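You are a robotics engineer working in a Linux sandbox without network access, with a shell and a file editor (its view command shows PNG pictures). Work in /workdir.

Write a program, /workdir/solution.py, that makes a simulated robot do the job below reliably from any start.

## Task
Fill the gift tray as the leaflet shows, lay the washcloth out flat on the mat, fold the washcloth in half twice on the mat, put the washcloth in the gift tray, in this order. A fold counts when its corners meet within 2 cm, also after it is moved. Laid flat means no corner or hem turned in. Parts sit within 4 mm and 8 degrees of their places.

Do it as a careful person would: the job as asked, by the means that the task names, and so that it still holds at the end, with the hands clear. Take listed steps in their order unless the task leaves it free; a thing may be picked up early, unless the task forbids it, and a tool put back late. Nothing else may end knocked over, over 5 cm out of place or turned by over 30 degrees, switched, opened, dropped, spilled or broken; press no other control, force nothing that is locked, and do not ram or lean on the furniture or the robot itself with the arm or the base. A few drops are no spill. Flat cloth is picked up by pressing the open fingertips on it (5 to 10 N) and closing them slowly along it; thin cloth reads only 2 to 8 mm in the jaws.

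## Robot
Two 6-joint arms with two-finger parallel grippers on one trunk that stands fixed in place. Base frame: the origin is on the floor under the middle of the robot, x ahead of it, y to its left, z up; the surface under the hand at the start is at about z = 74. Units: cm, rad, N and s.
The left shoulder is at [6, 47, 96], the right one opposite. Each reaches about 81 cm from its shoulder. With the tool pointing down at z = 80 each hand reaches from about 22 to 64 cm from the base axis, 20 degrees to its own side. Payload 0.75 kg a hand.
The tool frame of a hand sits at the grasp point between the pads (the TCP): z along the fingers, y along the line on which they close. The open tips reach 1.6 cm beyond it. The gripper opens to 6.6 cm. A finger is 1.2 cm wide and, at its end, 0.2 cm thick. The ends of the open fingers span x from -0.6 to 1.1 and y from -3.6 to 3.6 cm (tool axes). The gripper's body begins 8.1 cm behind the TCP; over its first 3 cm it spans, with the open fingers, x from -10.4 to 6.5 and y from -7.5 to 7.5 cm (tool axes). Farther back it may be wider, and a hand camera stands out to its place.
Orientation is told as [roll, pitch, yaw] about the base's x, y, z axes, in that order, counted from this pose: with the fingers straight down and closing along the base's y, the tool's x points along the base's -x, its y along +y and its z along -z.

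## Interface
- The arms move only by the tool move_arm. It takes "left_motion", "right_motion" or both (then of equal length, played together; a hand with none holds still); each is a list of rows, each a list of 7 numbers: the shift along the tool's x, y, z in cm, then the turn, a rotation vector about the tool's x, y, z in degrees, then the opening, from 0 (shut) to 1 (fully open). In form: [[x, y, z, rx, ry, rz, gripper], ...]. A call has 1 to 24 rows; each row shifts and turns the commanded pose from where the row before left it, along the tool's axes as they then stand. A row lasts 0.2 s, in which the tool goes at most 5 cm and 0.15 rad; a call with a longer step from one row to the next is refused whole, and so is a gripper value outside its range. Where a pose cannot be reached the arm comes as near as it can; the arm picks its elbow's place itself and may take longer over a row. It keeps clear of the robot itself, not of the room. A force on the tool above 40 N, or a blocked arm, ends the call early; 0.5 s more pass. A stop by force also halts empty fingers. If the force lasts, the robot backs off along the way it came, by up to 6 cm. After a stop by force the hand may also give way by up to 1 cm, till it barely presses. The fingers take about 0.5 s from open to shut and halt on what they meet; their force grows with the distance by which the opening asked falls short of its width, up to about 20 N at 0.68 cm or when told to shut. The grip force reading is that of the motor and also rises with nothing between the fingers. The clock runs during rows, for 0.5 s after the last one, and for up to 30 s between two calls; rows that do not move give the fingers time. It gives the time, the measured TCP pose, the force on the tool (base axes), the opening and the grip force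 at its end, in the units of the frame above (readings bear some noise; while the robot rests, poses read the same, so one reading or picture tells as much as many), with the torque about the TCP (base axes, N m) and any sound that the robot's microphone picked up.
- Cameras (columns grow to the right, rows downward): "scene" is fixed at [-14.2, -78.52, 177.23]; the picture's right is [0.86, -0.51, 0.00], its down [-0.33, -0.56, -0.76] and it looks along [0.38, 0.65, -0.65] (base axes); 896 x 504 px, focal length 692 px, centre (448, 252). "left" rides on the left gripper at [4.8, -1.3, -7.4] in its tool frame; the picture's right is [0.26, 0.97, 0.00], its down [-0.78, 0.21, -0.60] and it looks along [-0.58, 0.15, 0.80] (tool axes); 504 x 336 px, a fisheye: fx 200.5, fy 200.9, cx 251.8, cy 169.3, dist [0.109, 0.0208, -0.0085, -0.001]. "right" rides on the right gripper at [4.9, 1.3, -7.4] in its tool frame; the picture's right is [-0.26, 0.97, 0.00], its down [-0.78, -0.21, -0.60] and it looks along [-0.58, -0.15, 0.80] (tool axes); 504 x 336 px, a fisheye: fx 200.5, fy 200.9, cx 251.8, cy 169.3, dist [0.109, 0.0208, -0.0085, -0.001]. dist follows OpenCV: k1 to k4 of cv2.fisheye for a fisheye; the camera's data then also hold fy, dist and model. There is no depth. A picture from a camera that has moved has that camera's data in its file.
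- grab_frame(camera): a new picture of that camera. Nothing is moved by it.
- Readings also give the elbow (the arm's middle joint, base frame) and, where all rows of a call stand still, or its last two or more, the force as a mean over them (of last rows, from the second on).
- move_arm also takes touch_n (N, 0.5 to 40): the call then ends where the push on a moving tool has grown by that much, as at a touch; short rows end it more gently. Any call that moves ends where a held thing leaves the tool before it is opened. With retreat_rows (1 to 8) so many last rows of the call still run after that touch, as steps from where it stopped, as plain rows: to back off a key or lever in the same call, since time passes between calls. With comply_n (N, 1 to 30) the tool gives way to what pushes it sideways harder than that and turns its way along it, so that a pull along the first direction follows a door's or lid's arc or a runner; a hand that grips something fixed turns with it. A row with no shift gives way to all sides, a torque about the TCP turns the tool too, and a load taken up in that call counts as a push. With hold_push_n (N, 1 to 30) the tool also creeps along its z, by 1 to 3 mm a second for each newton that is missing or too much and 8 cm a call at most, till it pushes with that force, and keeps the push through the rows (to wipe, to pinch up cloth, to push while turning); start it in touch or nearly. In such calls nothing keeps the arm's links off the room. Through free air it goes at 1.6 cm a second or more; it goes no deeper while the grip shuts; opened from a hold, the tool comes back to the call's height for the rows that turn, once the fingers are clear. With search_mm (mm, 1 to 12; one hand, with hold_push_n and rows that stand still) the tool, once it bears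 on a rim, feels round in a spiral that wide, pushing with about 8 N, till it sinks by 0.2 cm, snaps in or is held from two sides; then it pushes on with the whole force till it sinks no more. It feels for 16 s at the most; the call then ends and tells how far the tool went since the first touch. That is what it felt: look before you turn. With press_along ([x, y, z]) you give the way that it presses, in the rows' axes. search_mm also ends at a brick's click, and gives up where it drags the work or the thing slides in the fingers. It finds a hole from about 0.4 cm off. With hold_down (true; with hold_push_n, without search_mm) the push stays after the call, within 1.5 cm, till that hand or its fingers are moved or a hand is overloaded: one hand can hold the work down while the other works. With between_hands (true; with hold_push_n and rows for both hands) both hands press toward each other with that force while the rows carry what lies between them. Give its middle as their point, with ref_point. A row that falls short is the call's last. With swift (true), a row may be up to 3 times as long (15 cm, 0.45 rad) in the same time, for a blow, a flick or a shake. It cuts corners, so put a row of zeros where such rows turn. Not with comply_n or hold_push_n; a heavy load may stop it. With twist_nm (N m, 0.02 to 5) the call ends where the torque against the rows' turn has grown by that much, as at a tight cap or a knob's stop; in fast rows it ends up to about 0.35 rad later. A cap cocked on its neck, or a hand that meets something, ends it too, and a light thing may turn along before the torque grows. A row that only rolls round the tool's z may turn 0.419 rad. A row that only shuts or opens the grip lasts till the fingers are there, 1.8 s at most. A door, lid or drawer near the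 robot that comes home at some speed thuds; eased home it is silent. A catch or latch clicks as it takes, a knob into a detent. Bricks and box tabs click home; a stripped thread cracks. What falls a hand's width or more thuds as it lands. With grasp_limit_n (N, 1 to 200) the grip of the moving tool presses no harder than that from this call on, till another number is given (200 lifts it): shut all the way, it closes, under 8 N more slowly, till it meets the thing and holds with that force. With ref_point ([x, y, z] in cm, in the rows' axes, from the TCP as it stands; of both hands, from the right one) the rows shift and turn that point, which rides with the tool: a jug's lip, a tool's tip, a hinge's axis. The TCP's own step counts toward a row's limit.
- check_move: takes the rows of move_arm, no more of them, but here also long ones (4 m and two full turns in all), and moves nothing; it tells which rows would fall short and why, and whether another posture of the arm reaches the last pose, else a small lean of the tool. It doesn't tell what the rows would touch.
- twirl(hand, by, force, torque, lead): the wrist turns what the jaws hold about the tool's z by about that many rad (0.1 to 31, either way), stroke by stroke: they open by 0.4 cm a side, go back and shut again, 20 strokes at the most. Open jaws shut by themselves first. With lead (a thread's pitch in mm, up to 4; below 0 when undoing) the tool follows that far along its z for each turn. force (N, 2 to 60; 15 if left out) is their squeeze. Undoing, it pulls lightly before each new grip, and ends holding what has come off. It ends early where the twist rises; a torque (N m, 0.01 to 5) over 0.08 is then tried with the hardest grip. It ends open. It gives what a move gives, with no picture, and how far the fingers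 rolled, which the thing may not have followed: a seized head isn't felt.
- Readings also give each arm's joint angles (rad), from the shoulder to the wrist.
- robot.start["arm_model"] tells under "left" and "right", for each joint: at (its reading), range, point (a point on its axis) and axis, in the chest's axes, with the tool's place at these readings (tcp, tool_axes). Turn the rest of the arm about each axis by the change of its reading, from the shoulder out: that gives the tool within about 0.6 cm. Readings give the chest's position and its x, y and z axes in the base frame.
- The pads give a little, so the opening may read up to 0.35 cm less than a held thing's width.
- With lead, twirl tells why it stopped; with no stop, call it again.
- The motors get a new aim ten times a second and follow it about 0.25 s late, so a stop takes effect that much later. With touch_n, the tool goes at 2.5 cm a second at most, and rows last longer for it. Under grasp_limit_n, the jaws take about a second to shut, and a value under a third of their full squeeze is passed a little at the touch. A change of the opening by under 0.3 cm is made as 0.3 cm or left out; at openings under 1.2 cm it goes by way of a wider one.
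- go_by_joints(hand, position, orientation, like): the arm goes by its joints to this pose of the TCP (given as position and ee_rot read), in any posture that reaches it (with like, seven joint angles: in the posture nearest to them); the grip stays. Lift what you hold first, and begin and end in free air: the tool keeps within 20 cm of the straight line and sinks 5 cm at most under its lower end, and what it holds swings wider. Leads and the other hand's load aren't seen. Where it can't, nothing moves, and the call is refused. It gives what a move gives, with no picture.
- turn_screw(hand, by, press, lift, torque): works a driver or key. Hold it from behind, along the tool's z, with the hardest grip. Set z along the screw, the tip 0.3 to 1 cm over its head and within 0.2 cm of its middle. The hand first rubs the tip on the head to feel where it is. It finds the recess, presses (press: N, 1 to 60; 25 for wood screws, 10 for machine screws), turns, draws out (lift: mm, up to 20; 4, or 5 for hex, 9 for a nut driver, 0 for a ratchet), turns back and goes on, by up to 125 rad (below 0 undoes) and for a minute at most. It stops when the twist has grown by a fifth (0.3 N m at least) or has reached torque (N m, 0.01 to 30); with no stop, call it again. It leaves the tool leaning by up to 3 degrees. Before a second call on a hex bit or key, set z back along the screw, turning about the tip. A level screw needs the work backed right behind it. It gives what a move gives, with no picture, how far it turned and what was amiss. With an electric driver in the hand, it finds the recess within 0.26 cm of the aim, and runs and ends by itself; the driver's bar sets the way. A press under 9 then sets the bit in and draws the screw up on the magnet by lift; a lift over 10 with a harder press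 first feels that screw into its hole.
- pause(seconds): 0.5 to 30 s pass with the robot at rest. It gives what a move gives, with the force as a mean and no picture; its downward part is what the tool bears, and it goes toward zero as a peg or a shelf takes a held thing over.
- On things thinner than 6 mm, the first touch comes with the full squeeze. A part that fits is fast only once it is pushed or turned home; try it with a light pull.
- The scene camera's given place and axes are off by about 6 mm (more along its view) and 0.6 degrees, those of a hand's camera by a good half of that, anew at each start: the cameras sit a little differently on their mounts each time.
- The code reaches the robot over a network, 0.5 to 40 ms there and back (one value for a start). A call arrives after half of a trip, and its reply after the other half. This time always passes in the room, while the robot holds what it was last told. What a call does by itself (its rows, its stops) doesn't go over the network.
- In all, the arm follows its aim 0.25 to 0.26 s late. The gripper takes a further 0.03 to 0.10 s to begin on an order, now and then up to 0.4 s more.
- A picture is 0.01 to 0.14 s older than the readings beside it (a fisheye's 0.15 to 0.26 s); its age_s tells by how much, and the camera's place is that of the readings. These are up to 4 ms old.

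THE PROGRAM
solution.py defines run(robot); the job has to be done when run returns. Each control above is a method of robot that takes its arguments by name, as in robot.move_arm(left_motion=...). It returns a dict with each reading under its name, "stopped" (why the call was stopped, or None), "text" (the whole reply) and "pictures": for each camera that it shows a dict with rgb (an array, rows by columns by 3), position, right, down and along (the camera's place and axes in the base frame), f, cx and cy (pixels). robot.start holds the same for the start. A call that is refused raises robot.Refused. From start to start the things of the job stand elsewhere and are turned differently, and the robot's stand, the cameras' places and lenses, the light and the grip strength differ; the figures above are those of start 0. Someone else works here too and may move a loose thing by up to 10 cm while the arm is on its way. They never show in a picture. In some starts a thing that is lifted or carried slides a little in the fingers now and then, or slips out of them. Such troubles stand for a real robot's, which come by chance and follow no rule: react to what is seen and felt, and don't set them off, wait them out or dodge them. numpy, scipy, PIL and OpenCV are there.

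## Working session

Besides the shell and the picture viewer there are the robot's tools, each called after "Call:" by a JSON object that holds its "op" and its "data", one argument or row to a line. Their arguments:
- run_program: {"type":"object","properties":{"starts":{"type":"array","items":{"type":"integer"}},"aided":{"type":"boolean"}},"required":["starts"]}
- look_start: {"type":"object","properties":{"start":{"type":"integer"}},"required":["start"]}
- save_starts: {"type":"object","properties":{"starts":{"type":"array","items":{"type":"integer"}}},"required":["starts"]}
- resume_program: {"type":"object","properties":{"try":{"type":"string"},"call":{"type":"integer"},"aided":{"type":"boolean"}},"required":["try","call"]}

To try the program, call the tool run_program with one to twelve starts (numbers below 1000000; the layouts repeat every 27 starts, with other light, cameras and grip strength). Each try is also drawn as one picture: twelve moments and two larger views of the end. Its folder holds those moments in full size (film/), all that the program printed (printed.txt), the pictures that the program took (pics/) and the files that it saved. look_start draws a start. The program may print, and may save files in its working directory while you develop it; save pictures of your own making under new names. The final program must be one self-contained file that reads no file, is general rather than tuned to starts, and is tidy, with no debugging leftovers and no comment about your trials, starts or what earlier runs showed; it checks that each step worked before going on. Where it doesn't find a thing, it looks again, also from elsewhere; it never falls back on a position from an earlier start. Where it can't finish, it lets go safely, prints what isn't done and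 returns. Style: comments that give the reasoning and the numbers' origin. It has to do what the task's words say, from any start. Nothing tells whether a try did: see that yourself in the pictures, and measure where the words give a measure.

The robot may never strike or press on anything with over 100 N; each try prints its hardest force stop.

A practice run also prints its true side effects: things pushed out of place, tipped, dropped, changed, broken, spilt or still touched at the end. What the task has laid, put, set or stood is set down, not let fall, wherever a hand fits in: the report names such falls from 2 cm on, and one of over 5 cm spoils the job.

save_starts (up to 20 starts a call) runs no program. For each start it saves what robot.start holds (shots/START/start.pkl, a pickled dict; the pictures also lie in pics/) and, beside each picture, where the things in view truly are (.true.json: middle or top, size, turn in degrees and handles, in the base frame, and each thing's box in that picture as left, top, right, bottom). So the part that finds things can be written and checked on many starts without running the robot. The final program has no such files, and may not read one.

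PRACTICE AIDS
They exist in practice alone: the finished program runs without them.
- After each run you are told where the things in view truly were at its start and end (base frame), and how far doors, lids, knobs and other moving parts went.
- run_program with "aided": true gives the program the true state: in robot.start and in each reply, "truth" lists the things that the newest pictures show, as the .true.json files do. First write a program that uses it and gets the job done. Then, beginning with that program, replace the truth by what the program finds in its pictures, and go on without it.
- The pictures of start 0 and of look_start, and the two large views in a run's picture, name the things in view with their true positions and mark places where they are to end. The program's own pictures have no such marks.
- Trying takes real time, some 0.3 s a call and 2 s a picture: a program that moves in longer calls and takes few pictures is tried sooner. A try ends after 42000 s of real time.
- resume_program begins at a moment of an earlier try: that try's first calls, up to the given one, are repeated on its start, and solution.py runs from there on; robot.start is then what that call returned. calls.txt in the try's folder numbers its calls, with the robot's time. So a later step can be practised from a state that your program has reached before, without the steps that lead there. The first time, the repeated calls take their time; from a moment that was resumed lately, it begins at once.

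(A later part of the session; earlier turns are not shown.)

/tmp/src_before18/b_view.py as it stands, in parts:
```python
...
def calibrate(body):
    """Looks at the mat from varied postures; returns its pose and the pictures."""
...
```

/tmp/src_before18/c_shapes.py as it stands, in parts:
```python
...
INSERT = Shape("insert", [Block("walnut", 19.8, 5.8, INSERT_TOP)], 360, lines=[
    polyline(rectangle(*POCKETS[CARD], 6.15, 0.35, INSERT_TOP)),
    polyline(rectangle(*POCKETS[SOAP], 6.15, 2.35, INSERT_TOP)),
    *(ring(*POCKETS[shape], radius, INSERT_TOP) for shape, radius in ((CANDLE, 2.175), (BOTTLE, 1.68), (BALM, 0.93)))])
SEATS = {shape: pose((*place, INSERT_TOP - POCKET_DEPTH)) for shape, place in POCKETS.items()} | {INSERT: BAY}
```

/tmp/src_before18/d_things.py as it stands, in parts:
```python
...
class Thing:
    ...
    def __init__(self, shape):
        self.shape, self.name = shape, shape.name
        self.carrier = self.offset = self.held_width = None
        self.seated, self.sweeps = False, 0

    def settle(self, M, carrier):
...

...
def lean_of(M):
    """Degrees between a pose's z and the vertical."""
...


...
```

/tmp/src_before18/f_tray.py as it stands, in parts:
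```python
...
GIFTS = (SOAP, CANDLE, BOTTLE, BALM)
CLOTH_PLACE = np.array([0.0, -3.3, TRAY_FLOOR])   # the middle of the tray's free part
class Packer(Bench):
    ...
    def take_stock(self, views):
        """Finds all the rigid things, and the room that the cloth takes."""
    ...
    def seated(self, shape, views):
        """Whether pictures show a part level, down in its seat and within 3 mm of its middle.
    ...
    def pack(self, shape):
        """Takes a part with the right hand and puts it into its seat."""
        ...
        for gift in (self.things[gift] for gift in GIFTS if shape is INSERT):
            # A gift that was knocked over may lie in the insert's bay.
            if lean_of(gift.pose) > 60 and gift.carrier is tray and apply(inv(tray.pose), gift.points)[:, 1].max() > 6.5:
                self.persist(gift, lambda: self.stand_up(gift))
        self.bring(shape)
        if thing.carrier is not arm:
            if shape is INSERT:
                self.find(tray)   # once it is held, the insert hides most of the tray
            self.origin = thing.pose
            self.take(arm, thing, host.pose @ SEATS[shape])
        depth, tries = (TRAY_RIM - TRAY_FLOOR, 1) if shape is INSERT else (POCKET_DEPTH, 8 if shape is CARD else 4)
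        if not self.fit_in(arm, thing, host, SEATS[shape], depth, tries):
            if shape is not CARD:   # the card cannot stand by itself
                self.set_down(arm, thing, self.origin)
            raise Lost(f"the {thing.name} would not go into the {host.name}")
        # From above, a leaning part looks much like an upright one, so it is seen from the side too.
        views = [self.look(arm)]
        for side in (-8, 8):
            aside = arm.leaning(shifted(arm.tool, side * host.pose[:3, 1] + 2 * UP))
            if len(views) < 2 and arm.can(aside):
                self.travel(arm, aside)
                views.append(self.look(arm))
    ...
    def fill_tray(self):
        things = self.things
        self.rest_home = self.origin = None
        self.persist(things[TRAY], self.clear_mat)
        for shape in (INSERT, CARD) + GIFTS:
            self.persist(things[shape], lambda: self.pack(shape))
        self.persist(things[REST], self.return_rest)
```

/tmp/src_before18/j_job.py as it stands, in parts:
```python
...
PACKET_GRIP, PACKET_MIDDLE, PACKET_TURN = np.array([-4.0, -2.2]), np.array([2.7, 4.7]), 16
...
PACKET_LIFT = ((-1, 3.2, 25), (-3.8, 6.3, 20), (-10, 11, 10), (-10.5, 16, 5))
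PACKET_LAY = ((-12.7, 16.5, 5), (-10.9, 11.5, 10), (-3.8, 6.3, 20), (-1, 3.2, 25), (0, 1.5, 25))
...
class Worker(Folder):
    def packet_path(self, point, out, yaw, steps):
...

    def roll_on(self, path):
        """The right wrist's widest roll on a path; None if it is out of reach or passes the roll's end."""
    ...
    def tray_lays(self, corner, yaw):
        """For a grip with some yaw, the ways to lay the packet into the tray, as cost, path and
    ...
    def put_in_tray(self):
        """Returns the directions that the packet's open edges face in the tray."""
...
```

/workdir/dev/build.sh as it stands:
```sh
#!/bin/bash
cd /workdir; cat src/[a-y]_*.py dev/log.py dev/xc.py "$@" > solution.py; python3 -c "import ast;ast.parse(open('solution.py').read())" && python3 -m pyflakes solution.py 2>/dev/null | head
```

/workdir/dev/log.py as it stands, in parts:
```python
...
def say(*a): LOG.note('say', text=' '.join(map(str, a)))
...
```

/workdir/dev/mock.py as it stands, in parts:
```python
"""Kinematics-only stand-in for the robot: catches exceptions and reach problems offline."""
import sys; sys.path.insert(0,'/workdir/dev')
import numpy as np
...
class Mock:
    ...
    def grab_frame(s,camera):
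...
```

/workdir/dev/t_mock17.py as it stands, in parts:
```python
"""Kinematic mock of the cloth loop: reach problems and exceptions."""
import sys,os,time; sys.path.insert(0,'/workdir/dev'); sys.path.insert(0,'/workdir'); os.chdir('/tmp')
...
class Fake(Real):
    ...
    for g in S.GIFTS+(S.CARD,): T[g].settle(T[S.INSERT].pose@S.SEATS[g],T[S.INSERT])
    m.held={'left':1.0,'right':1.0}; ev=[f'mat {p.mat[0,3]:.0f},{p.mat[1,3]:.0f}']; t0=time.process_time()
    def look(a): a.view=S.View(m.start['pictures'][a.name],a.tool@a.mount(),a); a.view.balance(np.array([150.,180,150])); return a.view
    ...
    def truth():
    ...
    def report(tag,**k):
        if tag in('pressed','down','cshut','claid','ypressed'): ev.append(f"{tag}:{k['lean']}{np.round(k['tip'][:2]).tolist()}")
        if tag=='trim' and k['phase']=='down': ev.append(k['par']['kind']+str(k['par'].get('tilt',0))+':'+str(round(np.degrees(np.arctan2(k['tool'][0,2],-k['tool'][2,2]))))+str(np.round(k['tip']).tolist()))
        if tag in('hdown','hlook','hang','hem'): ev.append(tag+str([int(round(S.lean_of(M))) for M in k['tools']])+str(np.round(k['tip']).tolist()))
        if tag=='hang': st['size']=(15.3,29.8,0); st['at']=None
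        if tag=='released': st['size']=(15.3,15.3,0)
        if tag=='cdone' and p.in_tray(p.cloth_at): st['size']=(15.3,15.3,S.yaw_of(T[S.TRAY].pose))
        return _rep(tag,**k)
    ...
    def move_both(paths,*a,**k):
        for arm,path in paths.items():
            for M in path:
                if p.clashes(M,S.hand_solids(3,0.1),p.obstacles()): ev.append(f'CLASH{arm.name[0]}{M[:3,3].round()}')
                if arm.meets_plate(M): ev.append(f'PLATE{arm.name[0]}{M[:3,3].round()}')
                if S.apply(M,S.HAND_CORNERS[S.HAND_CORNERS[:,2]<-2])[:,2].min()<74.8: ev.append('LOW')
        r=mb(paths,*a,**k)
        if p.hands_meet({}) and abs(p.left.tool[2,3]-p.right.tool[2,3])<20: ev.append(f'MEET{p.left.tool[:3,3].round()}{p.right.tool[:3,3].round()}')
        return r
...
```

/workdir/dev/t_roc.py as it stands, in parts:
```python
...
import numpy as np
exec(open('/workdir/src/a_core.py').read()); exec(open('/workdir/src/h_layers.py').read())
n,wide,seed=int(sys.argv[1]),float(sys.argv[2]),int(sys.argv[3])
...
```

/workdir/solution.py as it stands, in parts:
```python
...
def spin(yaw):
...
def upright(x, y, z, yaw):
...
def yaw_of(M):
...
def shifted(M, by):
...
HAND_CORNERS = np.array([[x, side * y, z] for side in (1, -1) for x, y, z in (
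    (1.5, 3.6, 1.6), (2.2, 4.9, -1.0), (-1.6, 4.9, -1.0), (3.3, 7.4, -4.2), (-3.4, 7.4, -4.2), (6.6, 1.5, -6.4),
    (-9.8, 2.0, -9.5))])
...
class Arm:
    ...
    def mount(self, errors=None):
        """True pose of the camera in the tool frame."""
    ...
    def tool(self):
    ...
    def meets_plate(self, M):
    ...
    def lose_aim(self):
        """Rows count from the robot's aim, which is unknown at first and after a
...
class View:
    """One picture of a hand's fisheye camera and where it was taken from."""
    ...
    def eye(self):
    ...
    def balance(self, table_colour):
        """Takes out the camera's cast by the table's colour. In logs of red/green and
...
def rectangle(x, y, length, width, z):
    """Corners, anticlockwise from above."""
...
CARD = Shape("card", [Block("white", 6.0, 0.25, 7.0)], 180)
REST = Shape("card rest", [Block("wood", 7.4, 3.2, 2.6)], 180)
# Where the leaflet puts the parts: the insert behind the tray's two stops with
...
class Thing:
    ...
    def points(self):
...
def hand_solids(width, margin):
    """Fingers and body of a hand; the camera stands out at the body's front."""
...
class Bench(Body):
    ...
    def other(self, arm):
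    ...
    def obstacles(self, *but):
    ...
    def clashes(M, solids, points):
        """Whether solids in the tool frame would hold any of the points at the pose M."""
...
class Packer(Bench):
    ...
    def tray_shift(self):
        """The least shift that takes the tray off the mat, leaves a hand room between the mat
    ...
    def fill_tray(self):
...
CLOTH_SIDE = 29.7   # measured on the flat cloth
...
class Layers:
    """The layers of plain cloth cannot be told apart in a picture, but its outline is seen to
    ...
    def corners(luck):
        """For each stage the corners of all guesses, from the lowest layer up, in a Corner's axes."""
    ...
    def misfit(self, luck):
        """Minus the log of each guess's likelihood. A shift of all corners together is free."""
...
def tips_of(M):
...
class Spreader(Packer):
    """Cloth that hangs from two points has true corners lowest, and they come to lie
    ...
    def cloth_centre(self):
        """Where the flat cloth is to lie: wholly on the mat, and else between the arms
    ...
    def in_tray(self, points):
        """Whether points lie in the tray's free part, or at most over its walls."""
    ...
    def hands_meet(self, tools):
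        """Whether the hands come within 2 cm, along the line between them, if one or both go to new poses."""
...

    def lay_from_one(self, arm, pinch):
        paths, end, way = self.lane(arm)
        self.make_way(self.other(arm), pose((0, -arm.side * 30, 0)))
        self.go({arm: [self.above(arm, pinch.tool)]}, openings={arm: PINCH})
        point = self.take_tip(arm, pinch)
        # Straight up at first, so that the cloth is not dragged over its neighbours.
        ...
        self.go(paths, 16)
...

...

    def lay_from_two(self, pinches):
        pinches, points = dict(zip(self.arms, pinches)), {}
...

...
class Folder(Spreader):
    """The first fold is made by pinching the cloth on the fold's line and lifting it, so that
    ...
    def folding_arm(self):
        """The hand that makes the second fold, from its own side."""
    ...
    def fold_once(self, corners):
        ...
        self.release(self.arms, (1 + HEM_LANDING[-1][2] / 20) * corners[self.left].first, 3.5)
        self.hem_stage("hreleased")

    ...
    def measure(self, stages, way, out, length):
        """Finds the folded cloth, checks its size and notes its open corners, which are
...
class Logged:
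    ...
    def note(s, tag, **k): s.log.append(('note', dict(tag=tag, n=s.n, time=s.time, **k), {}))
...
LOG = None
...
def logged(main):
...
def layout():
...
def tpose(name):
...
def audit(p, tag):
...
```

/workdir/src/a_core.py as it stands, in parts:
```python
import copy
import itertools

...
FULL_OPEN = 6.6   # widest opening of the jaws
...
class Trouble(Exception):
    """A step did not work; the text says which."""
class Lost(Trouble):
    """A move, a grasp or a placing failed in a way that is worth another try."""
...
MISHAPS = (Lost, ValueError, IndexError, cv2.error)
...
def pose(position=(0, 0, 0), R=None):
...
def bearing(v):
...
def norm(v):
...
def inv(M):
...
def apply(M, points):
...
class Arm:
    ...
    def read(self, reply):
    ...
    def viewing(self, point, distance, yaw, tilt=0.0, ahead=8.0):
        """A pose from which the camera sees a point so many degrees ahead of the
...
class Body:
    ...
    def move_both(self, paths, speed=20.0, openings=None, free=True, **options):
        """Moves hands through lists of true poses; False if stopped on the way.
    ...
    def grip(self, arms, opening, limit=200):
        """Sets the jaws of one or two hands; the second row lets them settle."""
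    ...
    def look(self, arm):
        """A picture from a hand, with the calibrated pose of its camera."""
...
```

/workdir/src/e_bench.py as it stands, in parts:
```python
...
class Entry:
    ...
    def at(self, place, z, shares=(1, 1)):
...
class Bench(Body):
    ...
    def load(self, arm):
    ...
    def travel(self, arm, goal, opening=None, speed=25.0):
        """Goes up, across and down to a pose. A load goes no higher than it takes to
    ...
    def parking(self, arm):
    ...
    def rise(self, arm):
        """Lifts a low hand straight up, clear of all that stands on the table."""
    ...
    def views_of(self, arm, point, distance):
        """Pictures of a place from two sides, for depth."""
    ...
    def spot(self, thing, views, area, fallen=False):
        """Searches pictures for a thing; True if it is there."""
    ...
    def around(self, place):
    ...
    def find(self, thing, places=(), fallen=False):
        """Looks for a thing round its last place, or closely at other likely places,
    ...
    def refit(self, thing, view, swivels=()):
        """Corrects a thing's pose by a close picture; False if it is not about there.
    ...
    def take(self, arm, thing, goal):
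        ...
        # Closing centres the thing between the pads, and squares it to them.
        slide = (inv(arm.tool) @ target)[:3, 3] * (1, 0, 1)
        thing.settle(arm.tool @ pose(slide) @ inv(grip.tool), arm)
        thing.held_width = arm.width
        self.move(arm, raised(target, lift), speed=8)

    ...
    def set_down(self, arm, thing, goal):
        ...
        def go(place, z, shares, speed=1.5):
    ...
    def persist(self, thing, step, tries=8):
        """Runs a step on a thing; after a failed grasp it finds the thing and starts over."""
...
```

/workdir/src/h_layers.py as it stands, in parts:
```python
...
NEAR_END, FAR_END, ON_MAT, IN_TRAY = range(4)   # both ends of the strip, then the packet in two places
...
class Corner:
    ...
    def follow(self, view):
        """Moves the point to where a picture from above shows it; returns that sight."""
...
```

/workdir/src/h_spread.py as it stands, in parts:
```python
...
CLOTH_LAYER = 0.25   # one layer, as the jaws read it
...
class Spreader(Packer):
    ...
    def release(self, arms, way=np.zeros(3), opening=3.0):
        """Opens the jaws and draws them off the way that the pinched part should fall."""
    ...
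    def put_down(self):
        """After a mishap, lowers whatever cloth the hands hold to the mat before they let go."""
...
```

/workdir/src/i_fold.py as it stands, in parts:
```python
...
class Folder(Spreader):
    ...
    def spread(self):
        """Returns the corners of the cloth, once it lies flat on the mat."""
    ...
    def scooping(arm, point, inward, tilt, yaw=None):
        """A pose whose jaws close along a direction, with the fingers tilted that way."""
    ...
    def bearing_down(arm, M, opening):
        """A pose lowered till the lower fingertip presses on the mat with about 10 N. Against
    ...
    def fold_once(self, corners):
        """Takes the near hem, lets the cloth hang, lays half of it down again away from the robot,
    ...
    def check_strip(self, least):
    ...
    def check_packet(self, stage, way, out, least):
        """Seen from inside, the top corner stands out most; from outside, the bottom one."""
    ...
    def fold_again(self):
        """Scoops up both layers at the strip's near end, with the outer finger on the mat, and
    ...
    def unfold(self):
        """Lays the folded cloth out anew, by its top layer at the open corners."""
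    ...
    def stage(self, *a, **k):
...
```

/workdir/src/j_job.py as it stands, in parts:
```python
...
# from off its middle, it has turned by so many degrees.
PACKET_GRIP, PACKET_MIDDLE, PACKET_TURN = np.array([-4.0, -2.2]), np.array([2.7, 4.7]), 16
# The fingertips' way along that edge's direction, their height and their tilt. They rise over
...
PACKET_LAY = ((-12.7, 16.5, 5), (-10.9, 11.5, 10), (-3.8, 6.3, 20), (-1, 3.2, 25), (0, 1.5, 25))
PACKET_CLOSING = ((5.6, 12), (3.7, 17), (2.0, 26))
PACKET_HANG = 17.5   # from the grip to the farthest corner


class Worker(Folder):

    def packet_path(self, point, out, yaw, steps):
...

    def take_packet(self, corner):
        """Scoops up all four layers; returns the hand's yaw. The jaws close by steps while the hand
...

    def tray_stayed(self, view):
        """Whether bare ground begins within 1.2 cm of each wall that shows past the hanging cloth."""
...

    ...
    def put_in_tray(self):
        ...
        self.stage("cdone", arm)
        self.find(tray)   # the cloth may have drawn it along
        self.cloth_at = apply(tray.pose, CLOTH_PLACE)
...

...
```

```bash
cd /workdir; python3 - <<'E'
s=open('src/j_job.py').read()
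s=s.replace('np.array([-4.0, -2.2])','np.array([-4.0, -2.7])')
s=s.replace('PACKET_CLOSING = ((5.6, 12), (3.7, 17), (2.0, 26))\n','''# The opening and the tilt, step by step, as the jaws close on it.
PACKET_CLOSING = ((FULL_OPEN, 12), (4.4, 17), (2.3, 26))
''')
s=s.replace('''PACKET_HANG = 17.5   # from the grip to the farthest corner
''','''PACKET_HANG = 17.5   # from the grip to the farthest corner
PACKET_WIDTH = 4.4 * CLOTH_LAYER   # the least that the jaws read on four layers with a little slack
# How sure it has to be that the corners meet, the first, second, ... time that the cloth is folded.
LEAST_ODDS = (0.8, 0.8, 0.7, 0.5, 0.0)
''')
old=s[s.index('    def take_packet'):s.index('    def tray_stayed')]
new='''    def packet_yaw(self, corner):
        """The right hand's yaw for taking the packet to the tray, and a pose for looking at it first."""
        arm, out, plans = self.right, corner.second, []
        for yaw in bearing(out) + np.array([90, -90]):
            path = self.packet_path(corner.at(*PACKET_GRIP, 0), out, yaw, ((0, -1, 12), (0, -1, 26)) + PACKET_LIFT)
            above = arm.viewing(corner.at(-1, -1, 0), 21, yaw, 0, 5)
            roll = None if above is None else self.roll_on([above] + path)
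            if roll is not None:
                plans += [(cost + roll / 4 + 5 * (roll > 2.85), yaw, above) for cost, *_ in self.tray_lays(corner, yaw)]
        if not plans:
            raise Lost("the washcloth cannot be carried to the tray")
        return min(plans, key=lambda plan: plan[0])[1:]

    def take_packet(self, corner):
        """Scoops up all four layers; returns the hand's yaw. The jaws close by steps while the hand
        tilts, so that the outer finger stays on the mat and the inner one does not ruck the top layer."""
        arm, out = self.right, corner.second
        for last in (False, False, True):
            yaw, above = self.packet_yaw(corner)
            self.travel(arm, above, FULL_OPEN)
            corner.follow(self.look(arm))
            point = corner.at(*PACKET_GRIP, 0)
            self.stage("cbefore", arm)
            self.go({arm: self.packet_path(point, out, yaw, ((0, 7, 12), (0, 3.6, 12)))}, 15)
            self.go({arm: self.packet_path(point, out, yaw, ((0, 2.6, 12),))}, 5)
            for opening, tilt in PACKET_CLOSING:
                M = self.bearing_down(arm, self.scooping(arm, point, -out, tilt, yaw), opening)
                # As the cloth buckles between the jaws, the robot may take it for lost and stop.
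                any(self.move_both({arm: [M]}, 4, {arm: opening}, free=False) for _ in range(2))
            self.grip(arm, 0)
            self.stage("cshut", arm)
            # If the lowest layer was missed, the cloth springs back when it is let go.
            if arm.width > (3.5 * CLOTH_LAYER if last else PACKET_WIDTH):
                self.go({arm: self.packet_path(point, out, yaw, PACKET_LIFT)}, 12)
                self.stage("chang", arm)
                return yaw
            self.release([arm], opening=FULL_OPEN)
        raise Lost("the pinch did not take all four layers")

'''
s=s.replace(old,new)
old=s[s.index('        self.find(tray)   # the cloth may have drawn it along'):]
new='''        # The cloth may have drawn the tray along.
        self.spot(tray, self.views_of(arm, tray.middle, 30), self.around(tray.middle))
        self.cloth_at = apply(tray.pose, CLOTH_PLACE)
        return way, out

    def do_cloth(self):
        """Cloth does not fold the same way twice. So it is unfolded and done again till its corners
        are likely to meet in the tray, and the more often it has been folded, the less is asked."""
        self.cloth_at, self.cloth_points = self.cloth_points.mean(0), np.zeros((0, 3))
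        odds = list(LEAST_ODDS)
        for _ in range(12):
            try:
                if self.open_corners:
                    self.unfold()
                self.fold_once(self.spread())
                least = odds.pop(0) if odds else 0.0
                # While steps are still to come, their scatter keeps the odds down.
                self.check_strip(0.5 * least)
                self.check_packet(ON_MAT, *self.fold_again(), 0.7 * least)
                return self.check_packet(IN_TRAY, *self.put_in_tray(), least)
            except MISHAPS as reason:
                say("LOST", repr(reason))
                self.put_down()
        raise Trouble("the washcloth could not be folded and put into the tray")

    def check_gifts(self):
        """Puts back any gift that the cloth or a hand has since knocked out of its pocket."""
        insert, doubtful = self.things[INSERT], GIFTS
        for distance in (24, 19):
            views = self.views_of(self.right, insert.middle, distance) if doubtful else []
            if any(self.refit(insert, view) for view in views):
                doubtful = [shape for shape in doubtful if not self.seated(shape, views)]
        for shape in doubtful:
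            gift, seat = self.things[shape], insert.pose @ SEATS[shape]
            self.find(gift, fallen=True)
            if norm((gift.pose - seat)[:3, 3]) > 1.2 or lean_of(gift.pose) > 20:
                self.persist(gift, lambda: self.pack(shape))

    def stand_clear(self):
        """Sets down whatever the hands still hold, opens them, and takes them away."""
        for arm in self.arms:
            for thing in self.load(arm):
                if thing.carrier is arm:
                    with contextlib.suppress(Trouble, *MISHAPS):
                        self.set_down(arm, thing, thing.origin)
        with contextlib.suppress(Trouble, *MISHAPS):
            self.put_down()
        for arm in self.arms:
            with contextlib.suppress(Trouble):
                self.rise(arm)
                self.travel(arm, self.parking(arm), FULL_OPEN)
'''
s=s.replace(old,new)
open('src/j_job.py','w').write(s)

s=open('src/a_core.py').read()
s=s.replace('import copy\n','import contextlib\nimport copy\n')
open('src/a_core.py','w').write(s)
s=open('src/d_things.py').read()
s=s.replace('self.carrier = self.offset = self.held_width = None','self.carrier = self.offset = None\n        self.origin = self.held_width = None   # where it was taken from, and what the jaws then read')
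open('src/d_things.py','w').write(s)
s=open('src/e_bench.py').read()
s=s.replace('''        slide = (inv(arm.tool) @ target)[:3, 3] * (1, 0, 1)
        thing.settle(arm.tool @ pose(slide) @ inv(grip.tool), arm)
        thing.held_width = arm.width
''','''        slide = (inv(arm.tool) @ target)[:3, 3] * (1, 0, 1)
        thing.origin, thing.held_width = thing.pose, arm.width
        thing.settle(arm.tool @ pose(slide) @ inv(grip.tool), arm)
''')
open('src/e_bench.py','w').write(s)
s=open('src/f_tray.py').read()
s=s.replace('            self.origin = thing.pose\n','').replace('self.set_down(arm, thing, self.origin)','self.set_down(arm, thing, thing.origin)').replace('self.rest_home = self.origin = None','self.rest_home = None')
open('src/f_tray.py','w').write(s)
E
grep -n "origin" src/*.py
cat > src/z_run.py <<'E'


def run(robot):
    worker = Worker(robot)
    to_do = ["filling the gift tray", "laying the washcloth flat, folding it twice and putting it in the tray",
             "checking that the gifts are still in their places"]
    try:
        worker.mat, views = calibrate(worker)
        worker.take_stock(views)
        for step in (worker.fill_tray, worker.do_cloth, worker.check_gifts):
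            step()
            to_do.pop(0)
        if worker.layers.odds() < 0.5:
            print("In doubt: the washcloth's corners may lie more than 2 cm apart.")
    except (Trouble, *MISHAPS) as reason:
        print(f"Stopped, because {reason}. Not done: {'; '.join(to_do)}.")
    worker.stand_clear()
E
cat /tmp/bash_jobs.1000/4be45549f208/stdout
```

```text
src/b_view.py:21:def entry(origin, directions, solid):
src/b_view.py:24:    t = (solid[:, 3] - solid[:, :3] @ origin) / np.where(np.abs(rate) < 1e-9, 1e-9, rate)
src/c_shapes.py:4:# The things' shapes, measured in close pictures. Each has its origin in the
src/c_shapes.py:65:        # The ways in which it can rest, each with its middle over the origin.
src/d_things.py:13:        self.origin = self.held_width = None   # where it was taken from, and what the jaws then read
src/e_bench.py:382:        thing.origin, thing.held_width = thing.pose, arm.width
src/f_tray.py:278:                self.set_down(arm, thing, thing.origin)
src/j_job.py:169:                        self.set_down(arm, thing, thing.origin)
```

```bash
cd /workdir; python3 - <<'E'
s=open('src/j_job.py').read()
s=s.replace('''        with contextlib.suppress(Trouble, *MISHAPS):
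            self.put_down()
''','''        if self.cloth_at is not None:
            with contextlib.suppress(Trouble, *MISHAPS):
                self.put_down()
''')
open('src/j_job.py','w').write(s)
E
cat > dev/e18.py <<'E'
# ---- whole pipeline with truth logging ----
LIMIT = 1190
ORDER = [4, 7, 9, 15, 17, 18, 20, 26, 12]
class TimeUp(Exception): pass
def cloth_truth():
    w = LOG.truth['washcloth']; return apply(G, w['own_corners']), w['lies_open']
def report(tag, **k):
    C, o = cloth_truth(); LOG.note('state', name=tag, C=C, open=o, B=apply(G, LOG.truth['washcloth']['corners']), centre=apply(G, LOG.truth['washcloth']['centre']), **k); return C
_see = Spreader.see_cloth
def see_cloth(self):
    if LOG.time > LIMIT + (70 if self.late else -60): raise TimeUp()
    n = LOG.n; o = _see(self)
    if o is not None: LOG.note('outline', first=n, points=o.points, real=o.real, truth=cloth_truth())
    report('seen'); return o
Spreader.see_cloth = see_cloth
Folder.late = False; Folder.order = None; Folder.variant = 0
def stage(self, tag, arm=None, **k):
    arm = arm or self.folding_arm(); A = self.folding_arm(); both = (A, self.other(A))
    report(tag, tip=tips_of(arm.tool), w=arm.width, F=arm.force, lean=round(lean_of(arm.tool)), order=self.order, variant=self.variant, tools=[a.tool for a in both], ws=[a.width for a in both], Fs=[a.force for a in both], **k)
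Folder.stage = stage
def hem_stage(self, tag, corners=None):
    A = self.folding_arm(); self.stage(tag, seen=corners and [corners[a].point for a in (A, self.other(A))])
Folder.hem_stage = hem_stage
_spread, _inspect, _judge, _take = Folder.spread, Folder.inspect, Folder.judge, Worker.take_packet
def spread(self):
    self.late = False; corners = _spread(self); C = report('FLAT'); self.late = True
    side = self.folding_arm().side; self.order = [int(np.argmax(C[:, :2] @ v)) for v in ((1, side), (1, -side), (-1, -side), (-1, side))]
    return corners
def inspect(self, corner, offsets):
    n = LOG.n; report('preinspect'); _inspect(self, corner, offsets)
    report('inspect', first=n, stage=corner.stage, point=corner.point, axes=corner.axes, order=self.order, sights=self.layers.sights[corner.stage])
def judge(self, least):
    _judge(self, 0); report('judge', odds=self.layers.odds(), misfit=np.median(self.layers.misfit(self.layers.luck)), stages=list(self.layers.sights))
    if self.layers.odds() < 0.02 and IN_TRAY not in self.layers.sights and ON_MAT not in self.layers.sights: raise Lost('bad strip')
CLOSINGS = [((6.6, 12), (4.4, 17), (2.3, 26)), ((6.6, 8.5), (4.4, 13), (2.3, 25)), ((6.6, 9), (4.8, 12), (3.2, 18), (1.9, 30))]
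def take_packet(self, corner):
    global PACKET_CLOSING
    self.variant = (self.variant + 1) % 3; PACKET_CLOSING = CLOSINGS[self.variant]
    return _take(self, corner)
Folder.spread, Folder.inspect, Folder.judge, Worker.take_packet = spread, inspect, judge, take_packet
def carry_on_mat(p):
    (corner,) = p.open_corners; arm = p.right
    p.tray_lays = lambda corner, yaw: [(0, None, None, None)]
    try: yaw = p.take_packet(corner)
    finally: del p.tray_lays
    change = -PACKET_TURN * np.linalg.det(corner.axes); way, out = spin(change) @ corner.first, spin(change) @ corner.second
    path = p.packet_path(corner.at(-7.7, -7.7, 0) + PACKET_MIDDLE @ (way, out), out, yaw + change, PACKET_LAY)
    if p.roll_on([arm.tool] + path) is None: out = corner.second; path = p.packet_path(corner.at(*PACKET_GRIP, 0), out, yaw, PACKET_LAY)
    p.go({arm: path}, 10); p.stage('claid', arm); p.release([arm], 1.5 * out, 4.5); p.stage('cdone', arm, mat=True)
    p.measure((ON_MAT,), corner.first, corner.second, CLOTH_SIDE / 2)
def cloth_main(p, lay):
    p.variant = ORDER.index(lay) if lay in ORDER else lay
    p.do_cloth(); LOG.grab_frame(camera='scene'); report('DONE'); print('done', round(LOG.time), round(p.layers.odds(), 2))
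    p.check_gifts(); audit(p, 'checked')
    while LOG.time < LIMIT - 100:
        try:
            p.late = False
            if p.open_corners: say('UNFOLD'); p.unfold()
            p.fold_once(p.spread()); p.check_strip(0); p.check_packet(ON_MAT, *p.fold_again(), 0)
            while LOG.time < LIMIT + 30: carry_on_mat(p)
        except MISHAPS as e:
            say('LOST', repr(e)); p.put_down()
def main(robot):
    global G
    p = Worker(robot); p.mat, views = calibrate(p); lay = layout()
    LOG.note('cal', mat=p.mat, errors={a.name: a.errors for a in p.arms}, mounts={a.name: a.mounts for a in p.arms})
    G = p.mat @ inv(upright(*LOG.truth['mat']['top'], 0))
    p.take_stock(views); audit(p, 'stock')
    try: p.fill_tray(); audit(p, 'filled'); print('filled', round(LOG.time))
    except Trouble as e:
        say('RIGID FAILED', traceback.format_exc()); print('RIGID', e); p.stand_clear()
    try: cloth_main(p, lay)
    except TimeUp: pass
    except Trouble as e: say('CLOTH FAILED', traceback.format_exc()); print('CLOTH', e)
    p.stand_clear()
run = logged(main)
E
dev/build.sh dev/e18.py
cat > dev/t_mock18.py <<'E'
"""Kinematic mock of the cloth loop: reach problems and exceptions."""
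import sys,os,time; sys.path.insert(0,'/workdir/dev'); sys.path.insert(0,'/workdir'); os.chdir('/tmp')
import solution as S, numpy as np, traceback, cv2
from mock import Mock
Real=S.Outline
class Fake(Real):
    def __init__(s,poly):
        P=np.c_[poly,np.full(len(poly),74.45)]; P=np.r_[P,P[:1]]; L=np.r_[0,np.cumsum(S.norm(np.diff(P,axis=0)))]; m=np.arange(0,L[-1],S.CELL)
        s.points=S.gaussian_filter1d(np.array([np.interp(m,L,a) for a in P.T]).T,1.2,axis=0,mode='wrap'); s.real=np.ones(len(m),bool); s.middle=s.points.mean(0); s.area=cv2.contourArea(np.float32(poly))
def rect(c,a,b,yaw=0): return S.apply(S.upright(c[0],c[1],74.45,yaw),S.rectangle(0,0,a,b,0))
_rep=S.report; S.print=lambda *a:None
args=sys.argv[1:]; V=os.environ.get('V')
S.Layers.sift=lambda s:None
for n in [int(a) for a in args] or S.ORDER:
    m=Mock(S,n); S.LOG=S.Logged(m); S.G=np.eye(4); p=S.Worker(S.LOG); p.mat=S.upright(*S.LOG.truth['mat']['top'],0); S.LIMIT=int(os.environ.get('LIMIT',480))
    for a in p.arms: a.lag={1:np.zeros(6),-1:np.zeros(6)}; a.lose_aim()
    T=p.things; T[S.TRAY].settle(S.tpose('tray'),None); 'card rest' in S.LOG.truth and T[S.REST].settle(S.tpose('card rest'),None)
    sh=p.tray_shift(); T[S.TRAY].settle(S.shifted(T[S.TRAY].pose,sh),None); T[S.INSERT].settle(S.tpose('insert'),None)
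    T[S.INSERT].settle(T[S.TRAY].pose@S.BAY,T[S.TRAY])
    for g in S.GIFTS+(S.CARD,): T[g].settle(T[S.INSERT].pose@S.SEATS[g],T[S.INSERT])
    m.held={'left':1.2,'right':1.2}; ev=[f'mat {p.mat[0,3]:.0f},{p.mat[1,3]:.0f}']; t0=time.process_time()
    def look(a): a.view=S.View(m.start['pictures'][a.name],a.tool@a.mount(),a); a.view.balance(np.array([150.,180,150])); return a.view
    p.look=look; p.spot=lambda *a,**k:True; p.refit=lambda *a:True; p.seated=lambda *a:True
    p.find=lambda *a,**k:None; ts=p.tray_stayed; p.tray_stayed=lambda v:(ts(v),True)[1]; S.audit=lambda *a:None
    st=dict(size=(29.7,29.7,9),at=None,C=np.zeros((4,3)))
    def poly():
        a,b,y=st['size']; return rect(p.cloth_at if st['at'] is None else st['at'],a,b,y)
    def outline(views,area,*a):
        o=Fake(poly()[:,:2])
        if len(views)==1 and a: o.real=(views[0].at(views[0].clear,o.points)>0.99)
        return o
    S.Outline=outline; S.cloth_truth=lambda:(poly(),1.0)
    S.LOG.truth['washcloth']=dict(corners=[[0,0,0]]*4,centre=[0,0,0]); m.tr[:]=[a for a in m.tr if a['name']!='washcloth']
    def report(tag,**k):
        if V and tag in('pressed','down','cshut','claid'): ev.append(f"{tag}:{k['lean']}{np.round(k['tip'][:2]).tolist()}")
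        if tag=='inspect': ev.append(f"i{k['stage']}:{len(k['sights'])}")
        if tag=='hlook' or tag=='lifted' and st['size'][0]>20: st['size']=(15.3,29.8,0); st['at']=None
        if tag=='released': st['size']=(15.3,15.3,0)
        if tag=='cdone': ev.append('C')
        if tag=='cdone' and p.in_tray(p.cloth_at): st['size']=(15.3,15.3,S.yaw_of(T[S.TRAY].pose))
        return _rep(tag,**k)
    S.report=report
    sp=p.span; p.span=lambda:min(sp(),26.6); mb=p.move_both
    def move_both(paths,*a,**k):
        for arm,path in paths.items():
            for M in path:
                if p.clashes(M,S.hand_solids(3,0.1),p.obstacles()): ev.append(f'CLASH{arm.name[0]}{M[:3,3].round()}')
                if arm.meets_plate(M): ev.append(f'PLATE{arm.name[0]}{M[:3,3].round()}')
                if S.apply(M,S.HAND_CORNERS[S.HAND_CORNERS[:,2]<-2])[:,2].min()<74.8: ev.append('LOW')
        r=mb(paths,*a,**k)
        if p.hands_meet({}) and abs(p.left.tool[2,3]-p.right.tool[2,3])<20: ev.append(f'MEET{p.left.tool[:3,3].round()}{p.right.tool[:3,3].round()}')
        return r
    p.move_both=move_both
    def after(name,size):
        f=getattr(p,name)
        def g(*a,**k):
            st['at']=poly().mean(0); r=f(*a,**k); st['size']=size or st['size']; st['at']=None; ev.append(name.split('_')[-1]); return r
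        setattr(p,name,g)
    after('fold_once',(15.3,29.8,0)); after('lay_from_one',(14,33,60)); after('lay_from_two',(29.7,29.7,1))
    p.cloth_points=rect(p.cloth_centre(),1,1); st['size']=(29.7,29.7,1)
    try: S.cloth_main(p,n)
    except S.TimeUp: pass
    except Exception: ev.append(traceback.format_exc()[-500:])
    p.stand_clear()
    print(n,' '.join(ev).replace('.0',''),'t',round(m.t),'cpu',round(time.process_time()-t0),sorted({e[1]['text'][:70] for e in S.LOG.log if e[0]=='note' and e[1].get('text','')[:4] in('LOST','cann','shor')}),flush=True)
E
cat /tmp/bash_jobs.1000/4be45549f208/stdout; timeout 500 python3 dev/t_mock18.py 4 7
```

```text
4 mat 49,9 once i1:3 i0:3 i2:5 C i3:5 one two once i1:3 i0:3 i2:5 C C C C C C C C C C t 536 cpu 26 []
7 mat 39,-21 once i1:3 i0:2 i2:5 C i3:5 CLASHr[ 48. -66.  76.] one two once i1:3 i0:2 i2:5 C C C C C C C C t 516 cpu 25 []
```

```bash
cd /workdir; cat /tmp/bash_jobs.1000/4be45549f208/stdout; (LIMIT=400 python3 dev/t_mock18.py 0 1 2 3 5 6 8 9 10 11 12 13 > /tmp/m1.txt & LIMIT=400 python3 dev/t_mock18.py 14 15 16 17 18 19 20 21 22 23 24 25 26 > /tmp/m2.txt; wait); cat /tmp/m1.txt /tmp/m2.txt | cut -c1-260
```

```text
7.217784972985585
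7.228019285202026
240 base 0.55 per stage [0.94 0.96 0.87 0.61] misfit [21.  27.4 32.8]
strip ['0.2: acc 1.00 ok 0.55', '0.35: acc 1.00 ok 0.55', '0.5: acc 0.96 ok 0.57', '0.6: acc 0.86 ok 0.60', '0.7: acc 0.64 ok 0.66', '0.8: acc 0.19 ok 0.61', '0.9: acc 0.00 ok nan']
mat ['0.2: acc 0.98 ok 0.56', '0.35: acc 0.95 ok 0.58', '0.5: acc 0.89 ok 0.60', '0.6: acc 0.82 ok 0.63', '0.7: acc 0.68 ok 0.71', '0.8: acc 0.40 ok 0.82', '0.9: acc 0.08 ok 0.89']
tray ['0.2: acc 0.92 ok 0.60', '0.35: acc 0.88 ok 0.62', '0.5: acc 0.79 ok 0.68', '0.6: acc 0.74 ok 0.70', '0.7: acc 0.67 ok 0.75', '0.8: acc 0.55 ok 0.81', '0.9: acc 0.31 ok 0.92']
0 mat 39,9 once i1:3 i0:3 i2:5 C i3:5 one two once i1:3 i0:3 i2:5 C C C C C C t 441 cpu 22 []
1 mat 44,-6 once i1:3 i0:3 i2:5 C i3:5 one two once i1:3 i0:3 i2:5 C C C C C t 435 cpu 20 []
2 mat 39,-1 once i1:3 i0:3 i2:5 C i3:5 one two once i1:3 i0:3 i2:5 C C C C C t 449 cpu 23 []
3 mat 39,-1 once i1:3 i0:3 i2:5 C i3:5 one two once i1:3 i0:3 i2:5 C C C C C t 442 cpu 22 []
5 mat 39,-1 once i1:3 i0:3 i2:5 C i3:5 one two once i1:3 i0:3 i2:5 C C C C C t 452 cpu 21 []
6 mat 39,-1 once i1:3 i0:3 i2:5 C i3:5 one two once i1:3 i0:3 i2:5 C C C C C t 448 cpu 22 []
8 mat 39,-11 once i1:3 i0:3 i2:5 C i3:5 CLASHr[ 48. -61.  76.] one two once i1:3 i0:3 i2:5 C C C C C t 447 cpu 20 []
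9 mat 39,-11 once i1:3 i0:3 i2:5 C i3:5 one two once i1:3 i0:3 i2:5 C C C C C C t 456 cpu 23 []
10 mat 39,-6 once i1:3 i0:3 i2:5 C i3:5 one two once i1:3 i0:3 i2:5 C C C C C t 439 cpu 20 []
11 mat 39,-11 once i1:3 i0:3 i2:5 C i3:4 CLASHr[ 53. -58.  76.] one two once i1:3 i0:3 i2:5 C C C C C t 436 cpu 20 []
12 mat 49,-11 once i1:3 i0:3 i2:5 C i3:5 one two once i1:3 i0:3 i2:5 C C C C C t 434 cpu 19 []
13 mat 44,4 once i1:3 i0:3 i2:5 C i3:4 one two once i1:3 i0:3 i2:5 C C C C C C t 445 cpu 18 []
14 mat 39,-1 once i1:3 i0:3 i2:5 C i3:5 one two once i1:3 i0:3 i2:5 C C C C C t 443 cpu 21 []
15 mat 39,-1 once i1:3 i0:3 i2:5 C i3:5 one two once i1:3 i0:3 i2:5 C C C C C t 444 cpu 22 []
16 mat 44,-6 once i1:3 i0:3 i2:5 C i3:5 one two once i1:3 i0:3 i2:5 C C C C C C t 457 cpu 22 []
17 mat 39,-1 once i1:3 i0:3 i2:5 C i3:5 one two once i1:3 i0:3 i2:5 C C C C C t 448 cpu 22 []
18 mat 39,-1 once i1:3 i0:3 i2:5 C i3:5 one two once i1:3 i0:3 i2:5 C C C C C t 443 cpu 23 []
19 mat 39,-21 once i1:3 i0:2 i2:5 C i3:5 one two once i1:3 i0:2 i2:5 C C C C C t 447 cpu 22 []
20 mat 39,-1 once i1:3 i0:3 i2:5 C i3:5 one two once i1:3 i0:3 i2:5 C C C C C t 439 cpu 20 []
21 mat 44,-6 once i1:3 i0:3 i2:5 C i3:5 one two once i1:3 i0:3 i2:5 C C C C C t 440 cpu 17 []
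22 mat 39,-11 once i1:3 i0:3 i2:5 C i3:5 one two once i1:3 i0:3 i2:5 C C C C C t 439 cpu 17 []
23 mat 39,9 once i1:3 i0:3 i2:5 C i3:5 one two once i1:3 i0:3 i2:5 C C C C C C t 455 cpu 16 []
24 mat 49,9 once i1:3 i0:3 i2:5 C i3:4 one two once i1:3 i0:3 i2:5 C C C C C C t 438 cpu 21 []
25 mat 39,-11 once i1:3 i0:3 i2:5 C i3:5 CLASHr[ 42. -42.  76.] one two once i1:3 i0:3 i2:5 C C C C C t 443 cpu 17 []
26 mat 44,-6 once i1:3 i0:3 i2:5 C i3:5 one two once i1:3 i0:3 i2:5 C C C C C t 435 cpu 18 []
```

```bash
cd /workdir; python3 dev/t_carry.py 027 028 2>&1 | tail -30; python3 dev/t_g5.py 028 | cut -c1-220
```

```text
352 w0.83 turn  -74 2.81->1.90 before ( 0.14, 0.62) ( 2.81, 0.08) (-0.76,-0.48) change ( 0.14, 0.35) (-0.92,-0.33) ( 0.12, 0.85)
352 w0.90 turn   28 1.94->2.06 before ( 0.07, 0.60) ( 1.88, 0.50) (-0.70, 0.06) change ( 0.61, 0.84) (-0.45,-0.28) ( 1.65,-0.40)
361 w1.02 turn   20 2.71->2.66 before (-0.31, 0.90) ( 2.18, 1.33) (-1.46, 0.38) change (-0.57,-0.70) ( 0.01,-0.50) ( 0.34,-0.10)
361 w1.08 turn  171 1.92->2.52 before ( 1.52,-1.17) ( 0.68, 0.91) (-0.59,-0.36) change ( 0.30, 2.92) (-0.06,-0.40) ( 0.21, 0.80)
361 w0.99 turn -174 1.97->2.19 before (-0.67,-0.36) ( 1.73, 0.94) ( 0.59,-0.50) change (-0.30, 1.48) (-0.22,-0.58) ( 0.09, 1.74)
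364 w1.25 turn  156 2.75->3.42 before ( 0.23, 1.02) ( 1.46, 0.61) ( 1.81,-0.12) change ( 0.25,-0.02) (-0.26,-0.52) ( 0.76,-0.40)
364 w1.06 turn  166 2.31->2.14 before (-0.60,-0.40) ( 2.20, 0.69) (-0.40,-0.15) change ( 0.24, 1.41) (-0.12,-1.00) (-0.31, 0.38)
364 w1.35 turn  167 1.06->0.91 before ( 1.00,-0.08) ( 0.49, 0.71) (-0.06, 0.50) change (-0.14,-0.20) (-0.37,-0.63) ( 0.22,-0.23)
367 w1.39 turn   13 3.10->2.91 before ( 0.57, 2.11) ( 1.98, 1.53) (-1.61, 0.67) change ( 0.08,-0.10) ( 0.05,-0.24) ( 0.62,-0.76)
367 w1.07 turn  -19 2.31->2.68 before (-0.25, 0.37) ( 2.26, 0.49) (-0.52, 0.54) change (-0.33, 1.01) (-0.20,-0.13) (-0.31, 0.56)
367 w0.94 turn  -35 2.77->2.14 before ( 1.50,-0.59) (-0.21, 2.30) (-0.95, 0.65) change ( 0.02, 0.68) (-0.04,-0.89) ( 0.31, 0.19)
370 w0.89 turn   17 2.10->3.26 before (-0.24, 1.59) ( 1.88, 0.95) (-0.46, 0.24) change ( 0.09, 1.66) (-0.41,-0.52) ( 0.59, 0.81)
370 w0.92 turn  -75 4.10->2.10 before ( 0.23, 1.51) ( 3.20, 0.15) (-2.37, 0.44) change ( 0.25, 0.23) (-1.30,-0.36) ( 1.51,-0.15)
373 w0.99 turn   -7 1.80->1.99 before (-0.21, 0.39) ( 1.80, 0.16) ( 0.41,-0.24) change ( 0.52, 0.87) (-0.27,-0.22) ( 0.46, 0.52)
376 w0.92 turn   11 3.55->3.32 before (-0.60, 1.46) ( 2.25, 0.75) (-1.95, 0.72) change (-0.14,-0.16) (-0.03, 0.06) ( 0.21,-0.14)
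376 w1.30 turn  -50 3.08->2.82 before (-0.15,-0.91) ( 1.83, 1.21) (-1.40,-0.89) change ( 0.29, 0.93) ( 0.15,-0.07) ( 0.02, 0.05)
390 w1.33 turn   15 1.35->1.70 before (-0.11, 0.69) ( 1.28, 0.20) ( 0.35,-0.60) change ( 0.05, 0.52) ( 0.39,-0.50) (-0.31, 0.45)
396 w1.16 turn   19 1.39->1.40 before ( 0.70,-0.80) ( 1.20, 0.59) ( 0.35,-0.40) change (-0.85, 0.96) ( 0.10,-0.20) (-0.23,-0.64)
398 w1.33 turn   17 1.34->2.53 before ( 0.51,-0.49) ( 1.19, 0.62) (-0.05,-0.15) change ( 0.28,-1.09) ( 0.39,-0.56) (-1.06, 0.47)
382 V1 i6.0 w0.45 l 6 a ( 1.58, 2.39) b ( 1.10,-1.39) h ( 0.30, 0.50, 0.80, 3.00) | low-b (-0.01,-0.10) up-a ( 1.57,-2.49) mid (-1.79, 1.49) h ( 0.50, 0.80, 0.30, 1.10) 3.26
382 V1 i7.2 w0.67 l 8 a ( 0.99, 0.61) b ( 0.92,-1.29) h ( 0.30, 0.50, 0.70, 0.70) | low-b (-0.00, 0.10) up-a ( 1.38, 0.09) mid ( 0.46,-0.44) h ( 0.40, 0.70, 1.80, 2.90) 1.57
382 V1 i6.0 w0.70 l 6 a ( 1.19, 1.21) b ( 0.81,-1.19) h ( 0.30, 0.10, 1.80, 0.30) | low-b (-0.00, 0.20) up-a ( 2.58,-0.20) mid ( 0.30,-0.60) h ( 0.10, 1.00, 2.20, 2.70) 1.72
385 V0 i7.2 w0.56 l 0 a ( 0.81, 1.90) b ( 0.50, 0.20) h ( 0.70, 0.30, 0.80, 1.00) | low-b ( 0.00, 0.10) up-a ( 2.11,-0.50) mid (-0.40,-0.25) h ( 0.30, 0.80, 1.40, 2.30) 1.91
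385 V0 i6.0 w0.80 l 1 a ( 0.70, 0.07) b ( 0.72,-1.24) h ( 0.30, 0.20, 0.60, 1.40) | low-b (-0.10,-0.01) up-a ( 1.92,-0.25) mid (-0.57, 0.15) h ( 0.30, 0.80, 1.20, 2.40) 1.72
390 V2 i7.2 w0.65 l 0 a ( 0.10, 0.20) b ( 0.28,-1.30) h ( 0.60, 0.10, 1.40, 1.30) | low-b (-0.10, 0.00) up-a ( 1.60,-0.42) mid (-0.06,-0.55) h ( 0.10, 0.90, 1.50, 2.20) 1.53
390 V2 i6.0 w0.62 l 2 a ( 1.07, 0.75) b ( 0.23,-0.69) h ( 0.70, 0.30, 2.10, 1.50) | low-b ( 0.07, 0.70) up-a ( 2.35,-0.39) mid (-0.29,-0.26) h ( 0.20, 0.80, 1.60, 2.10) 1.33
390 V2 i7.2 w0.57 l 8 a ( 0.71, 0.62) b (-0.08, 0.49) h ( 0.50, 0.20, 1.60, 0.90) | low-b (-0.03, 0.20) up-a ( 2.00,-0.42) mid ( 0.35,-0.60) h ( 0.30, 0.80, 1.90, 2.10) 1.35
     carry 6.6 ( 0.14,-0.23, 0.00) (-0.14, 0.23,-0.30) (-0.07, 0.44,-0.10) (-0.48, 0.48,-0.10) 1.70
396 V0 i6.0 w0.65 l 6 a ( 0.95, 1.24) b ( 0.72,-0.47) h ( 0.60, 0.40, 0.60, 0.50) | low-b (-0.00, 0.10) up-a ( 2.20,-0.19) mid ( 0.02,-0.50) h ( 0.50, 0.80, 1.80, 2.20) 1.64
396 V0 i7.2 w0.54 l 8 a ( 0.50, 0.70) b ( 0.50,-0.80) h ( 0.50, 0.30, 0.90, 0.60) | low-b ( 0.20,-0.00) up-a ( 1.71,-0.10) mid ( 0.35,-0.40) h ( 0.30, 0.90, 1.70, 2.20) 1.39
     carry 5.6 ( 0.45,-0.45, 0.00) (-0.45, 0.45, 0.30) ( 0.05,-0.45, 0.30) ( 0.15,-0.65, 0.20) 1.40
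398 V1 i7.2 w0.66 l 6 a ( 0.59, 0.32) b ( 0.42,-0.48) h ( 0.30, 0.50, 1.40, 1.00) | low-b (-0.00, 0.00) up-a ( 1.68,-0.08) mid (-0.54,-0.17) h ( 0.30, 0.90, 2.20, 2.90) 1.30
398 V1 i6.0 w0.66 l 4 a ( 0.88, 1.02) b ( 0.51,-0.59) h ( 0.30, 0.30, 0.90, 0.90) | low-b (-0.00, 0.10) up-a ( 2.07,-0.39) mid (-0.05,-0.15) h ( 0.30, 0.80, 1.80, 2.80) 1.34
     carry 6.6 (-0.36, 0.39, 0.00) ( 0.36,-0.39, 0.10) (-0.95, 0.08, 0.10) (-1.25, 0.18,-0.10) 2.53
404 V2 i6.0 w0.68 l 2 a ( 0.67, 0.63) b ( 0.73,-0.57) h ( 0.30, 0.30, 1.30, 1.50) | low-b (-0.00, 0.10) up-a ( 1.64,-0.09) mid ( 0.06,-0.30) h ( 0.30, 0.90, 1.50, 2.60) 1.12
```

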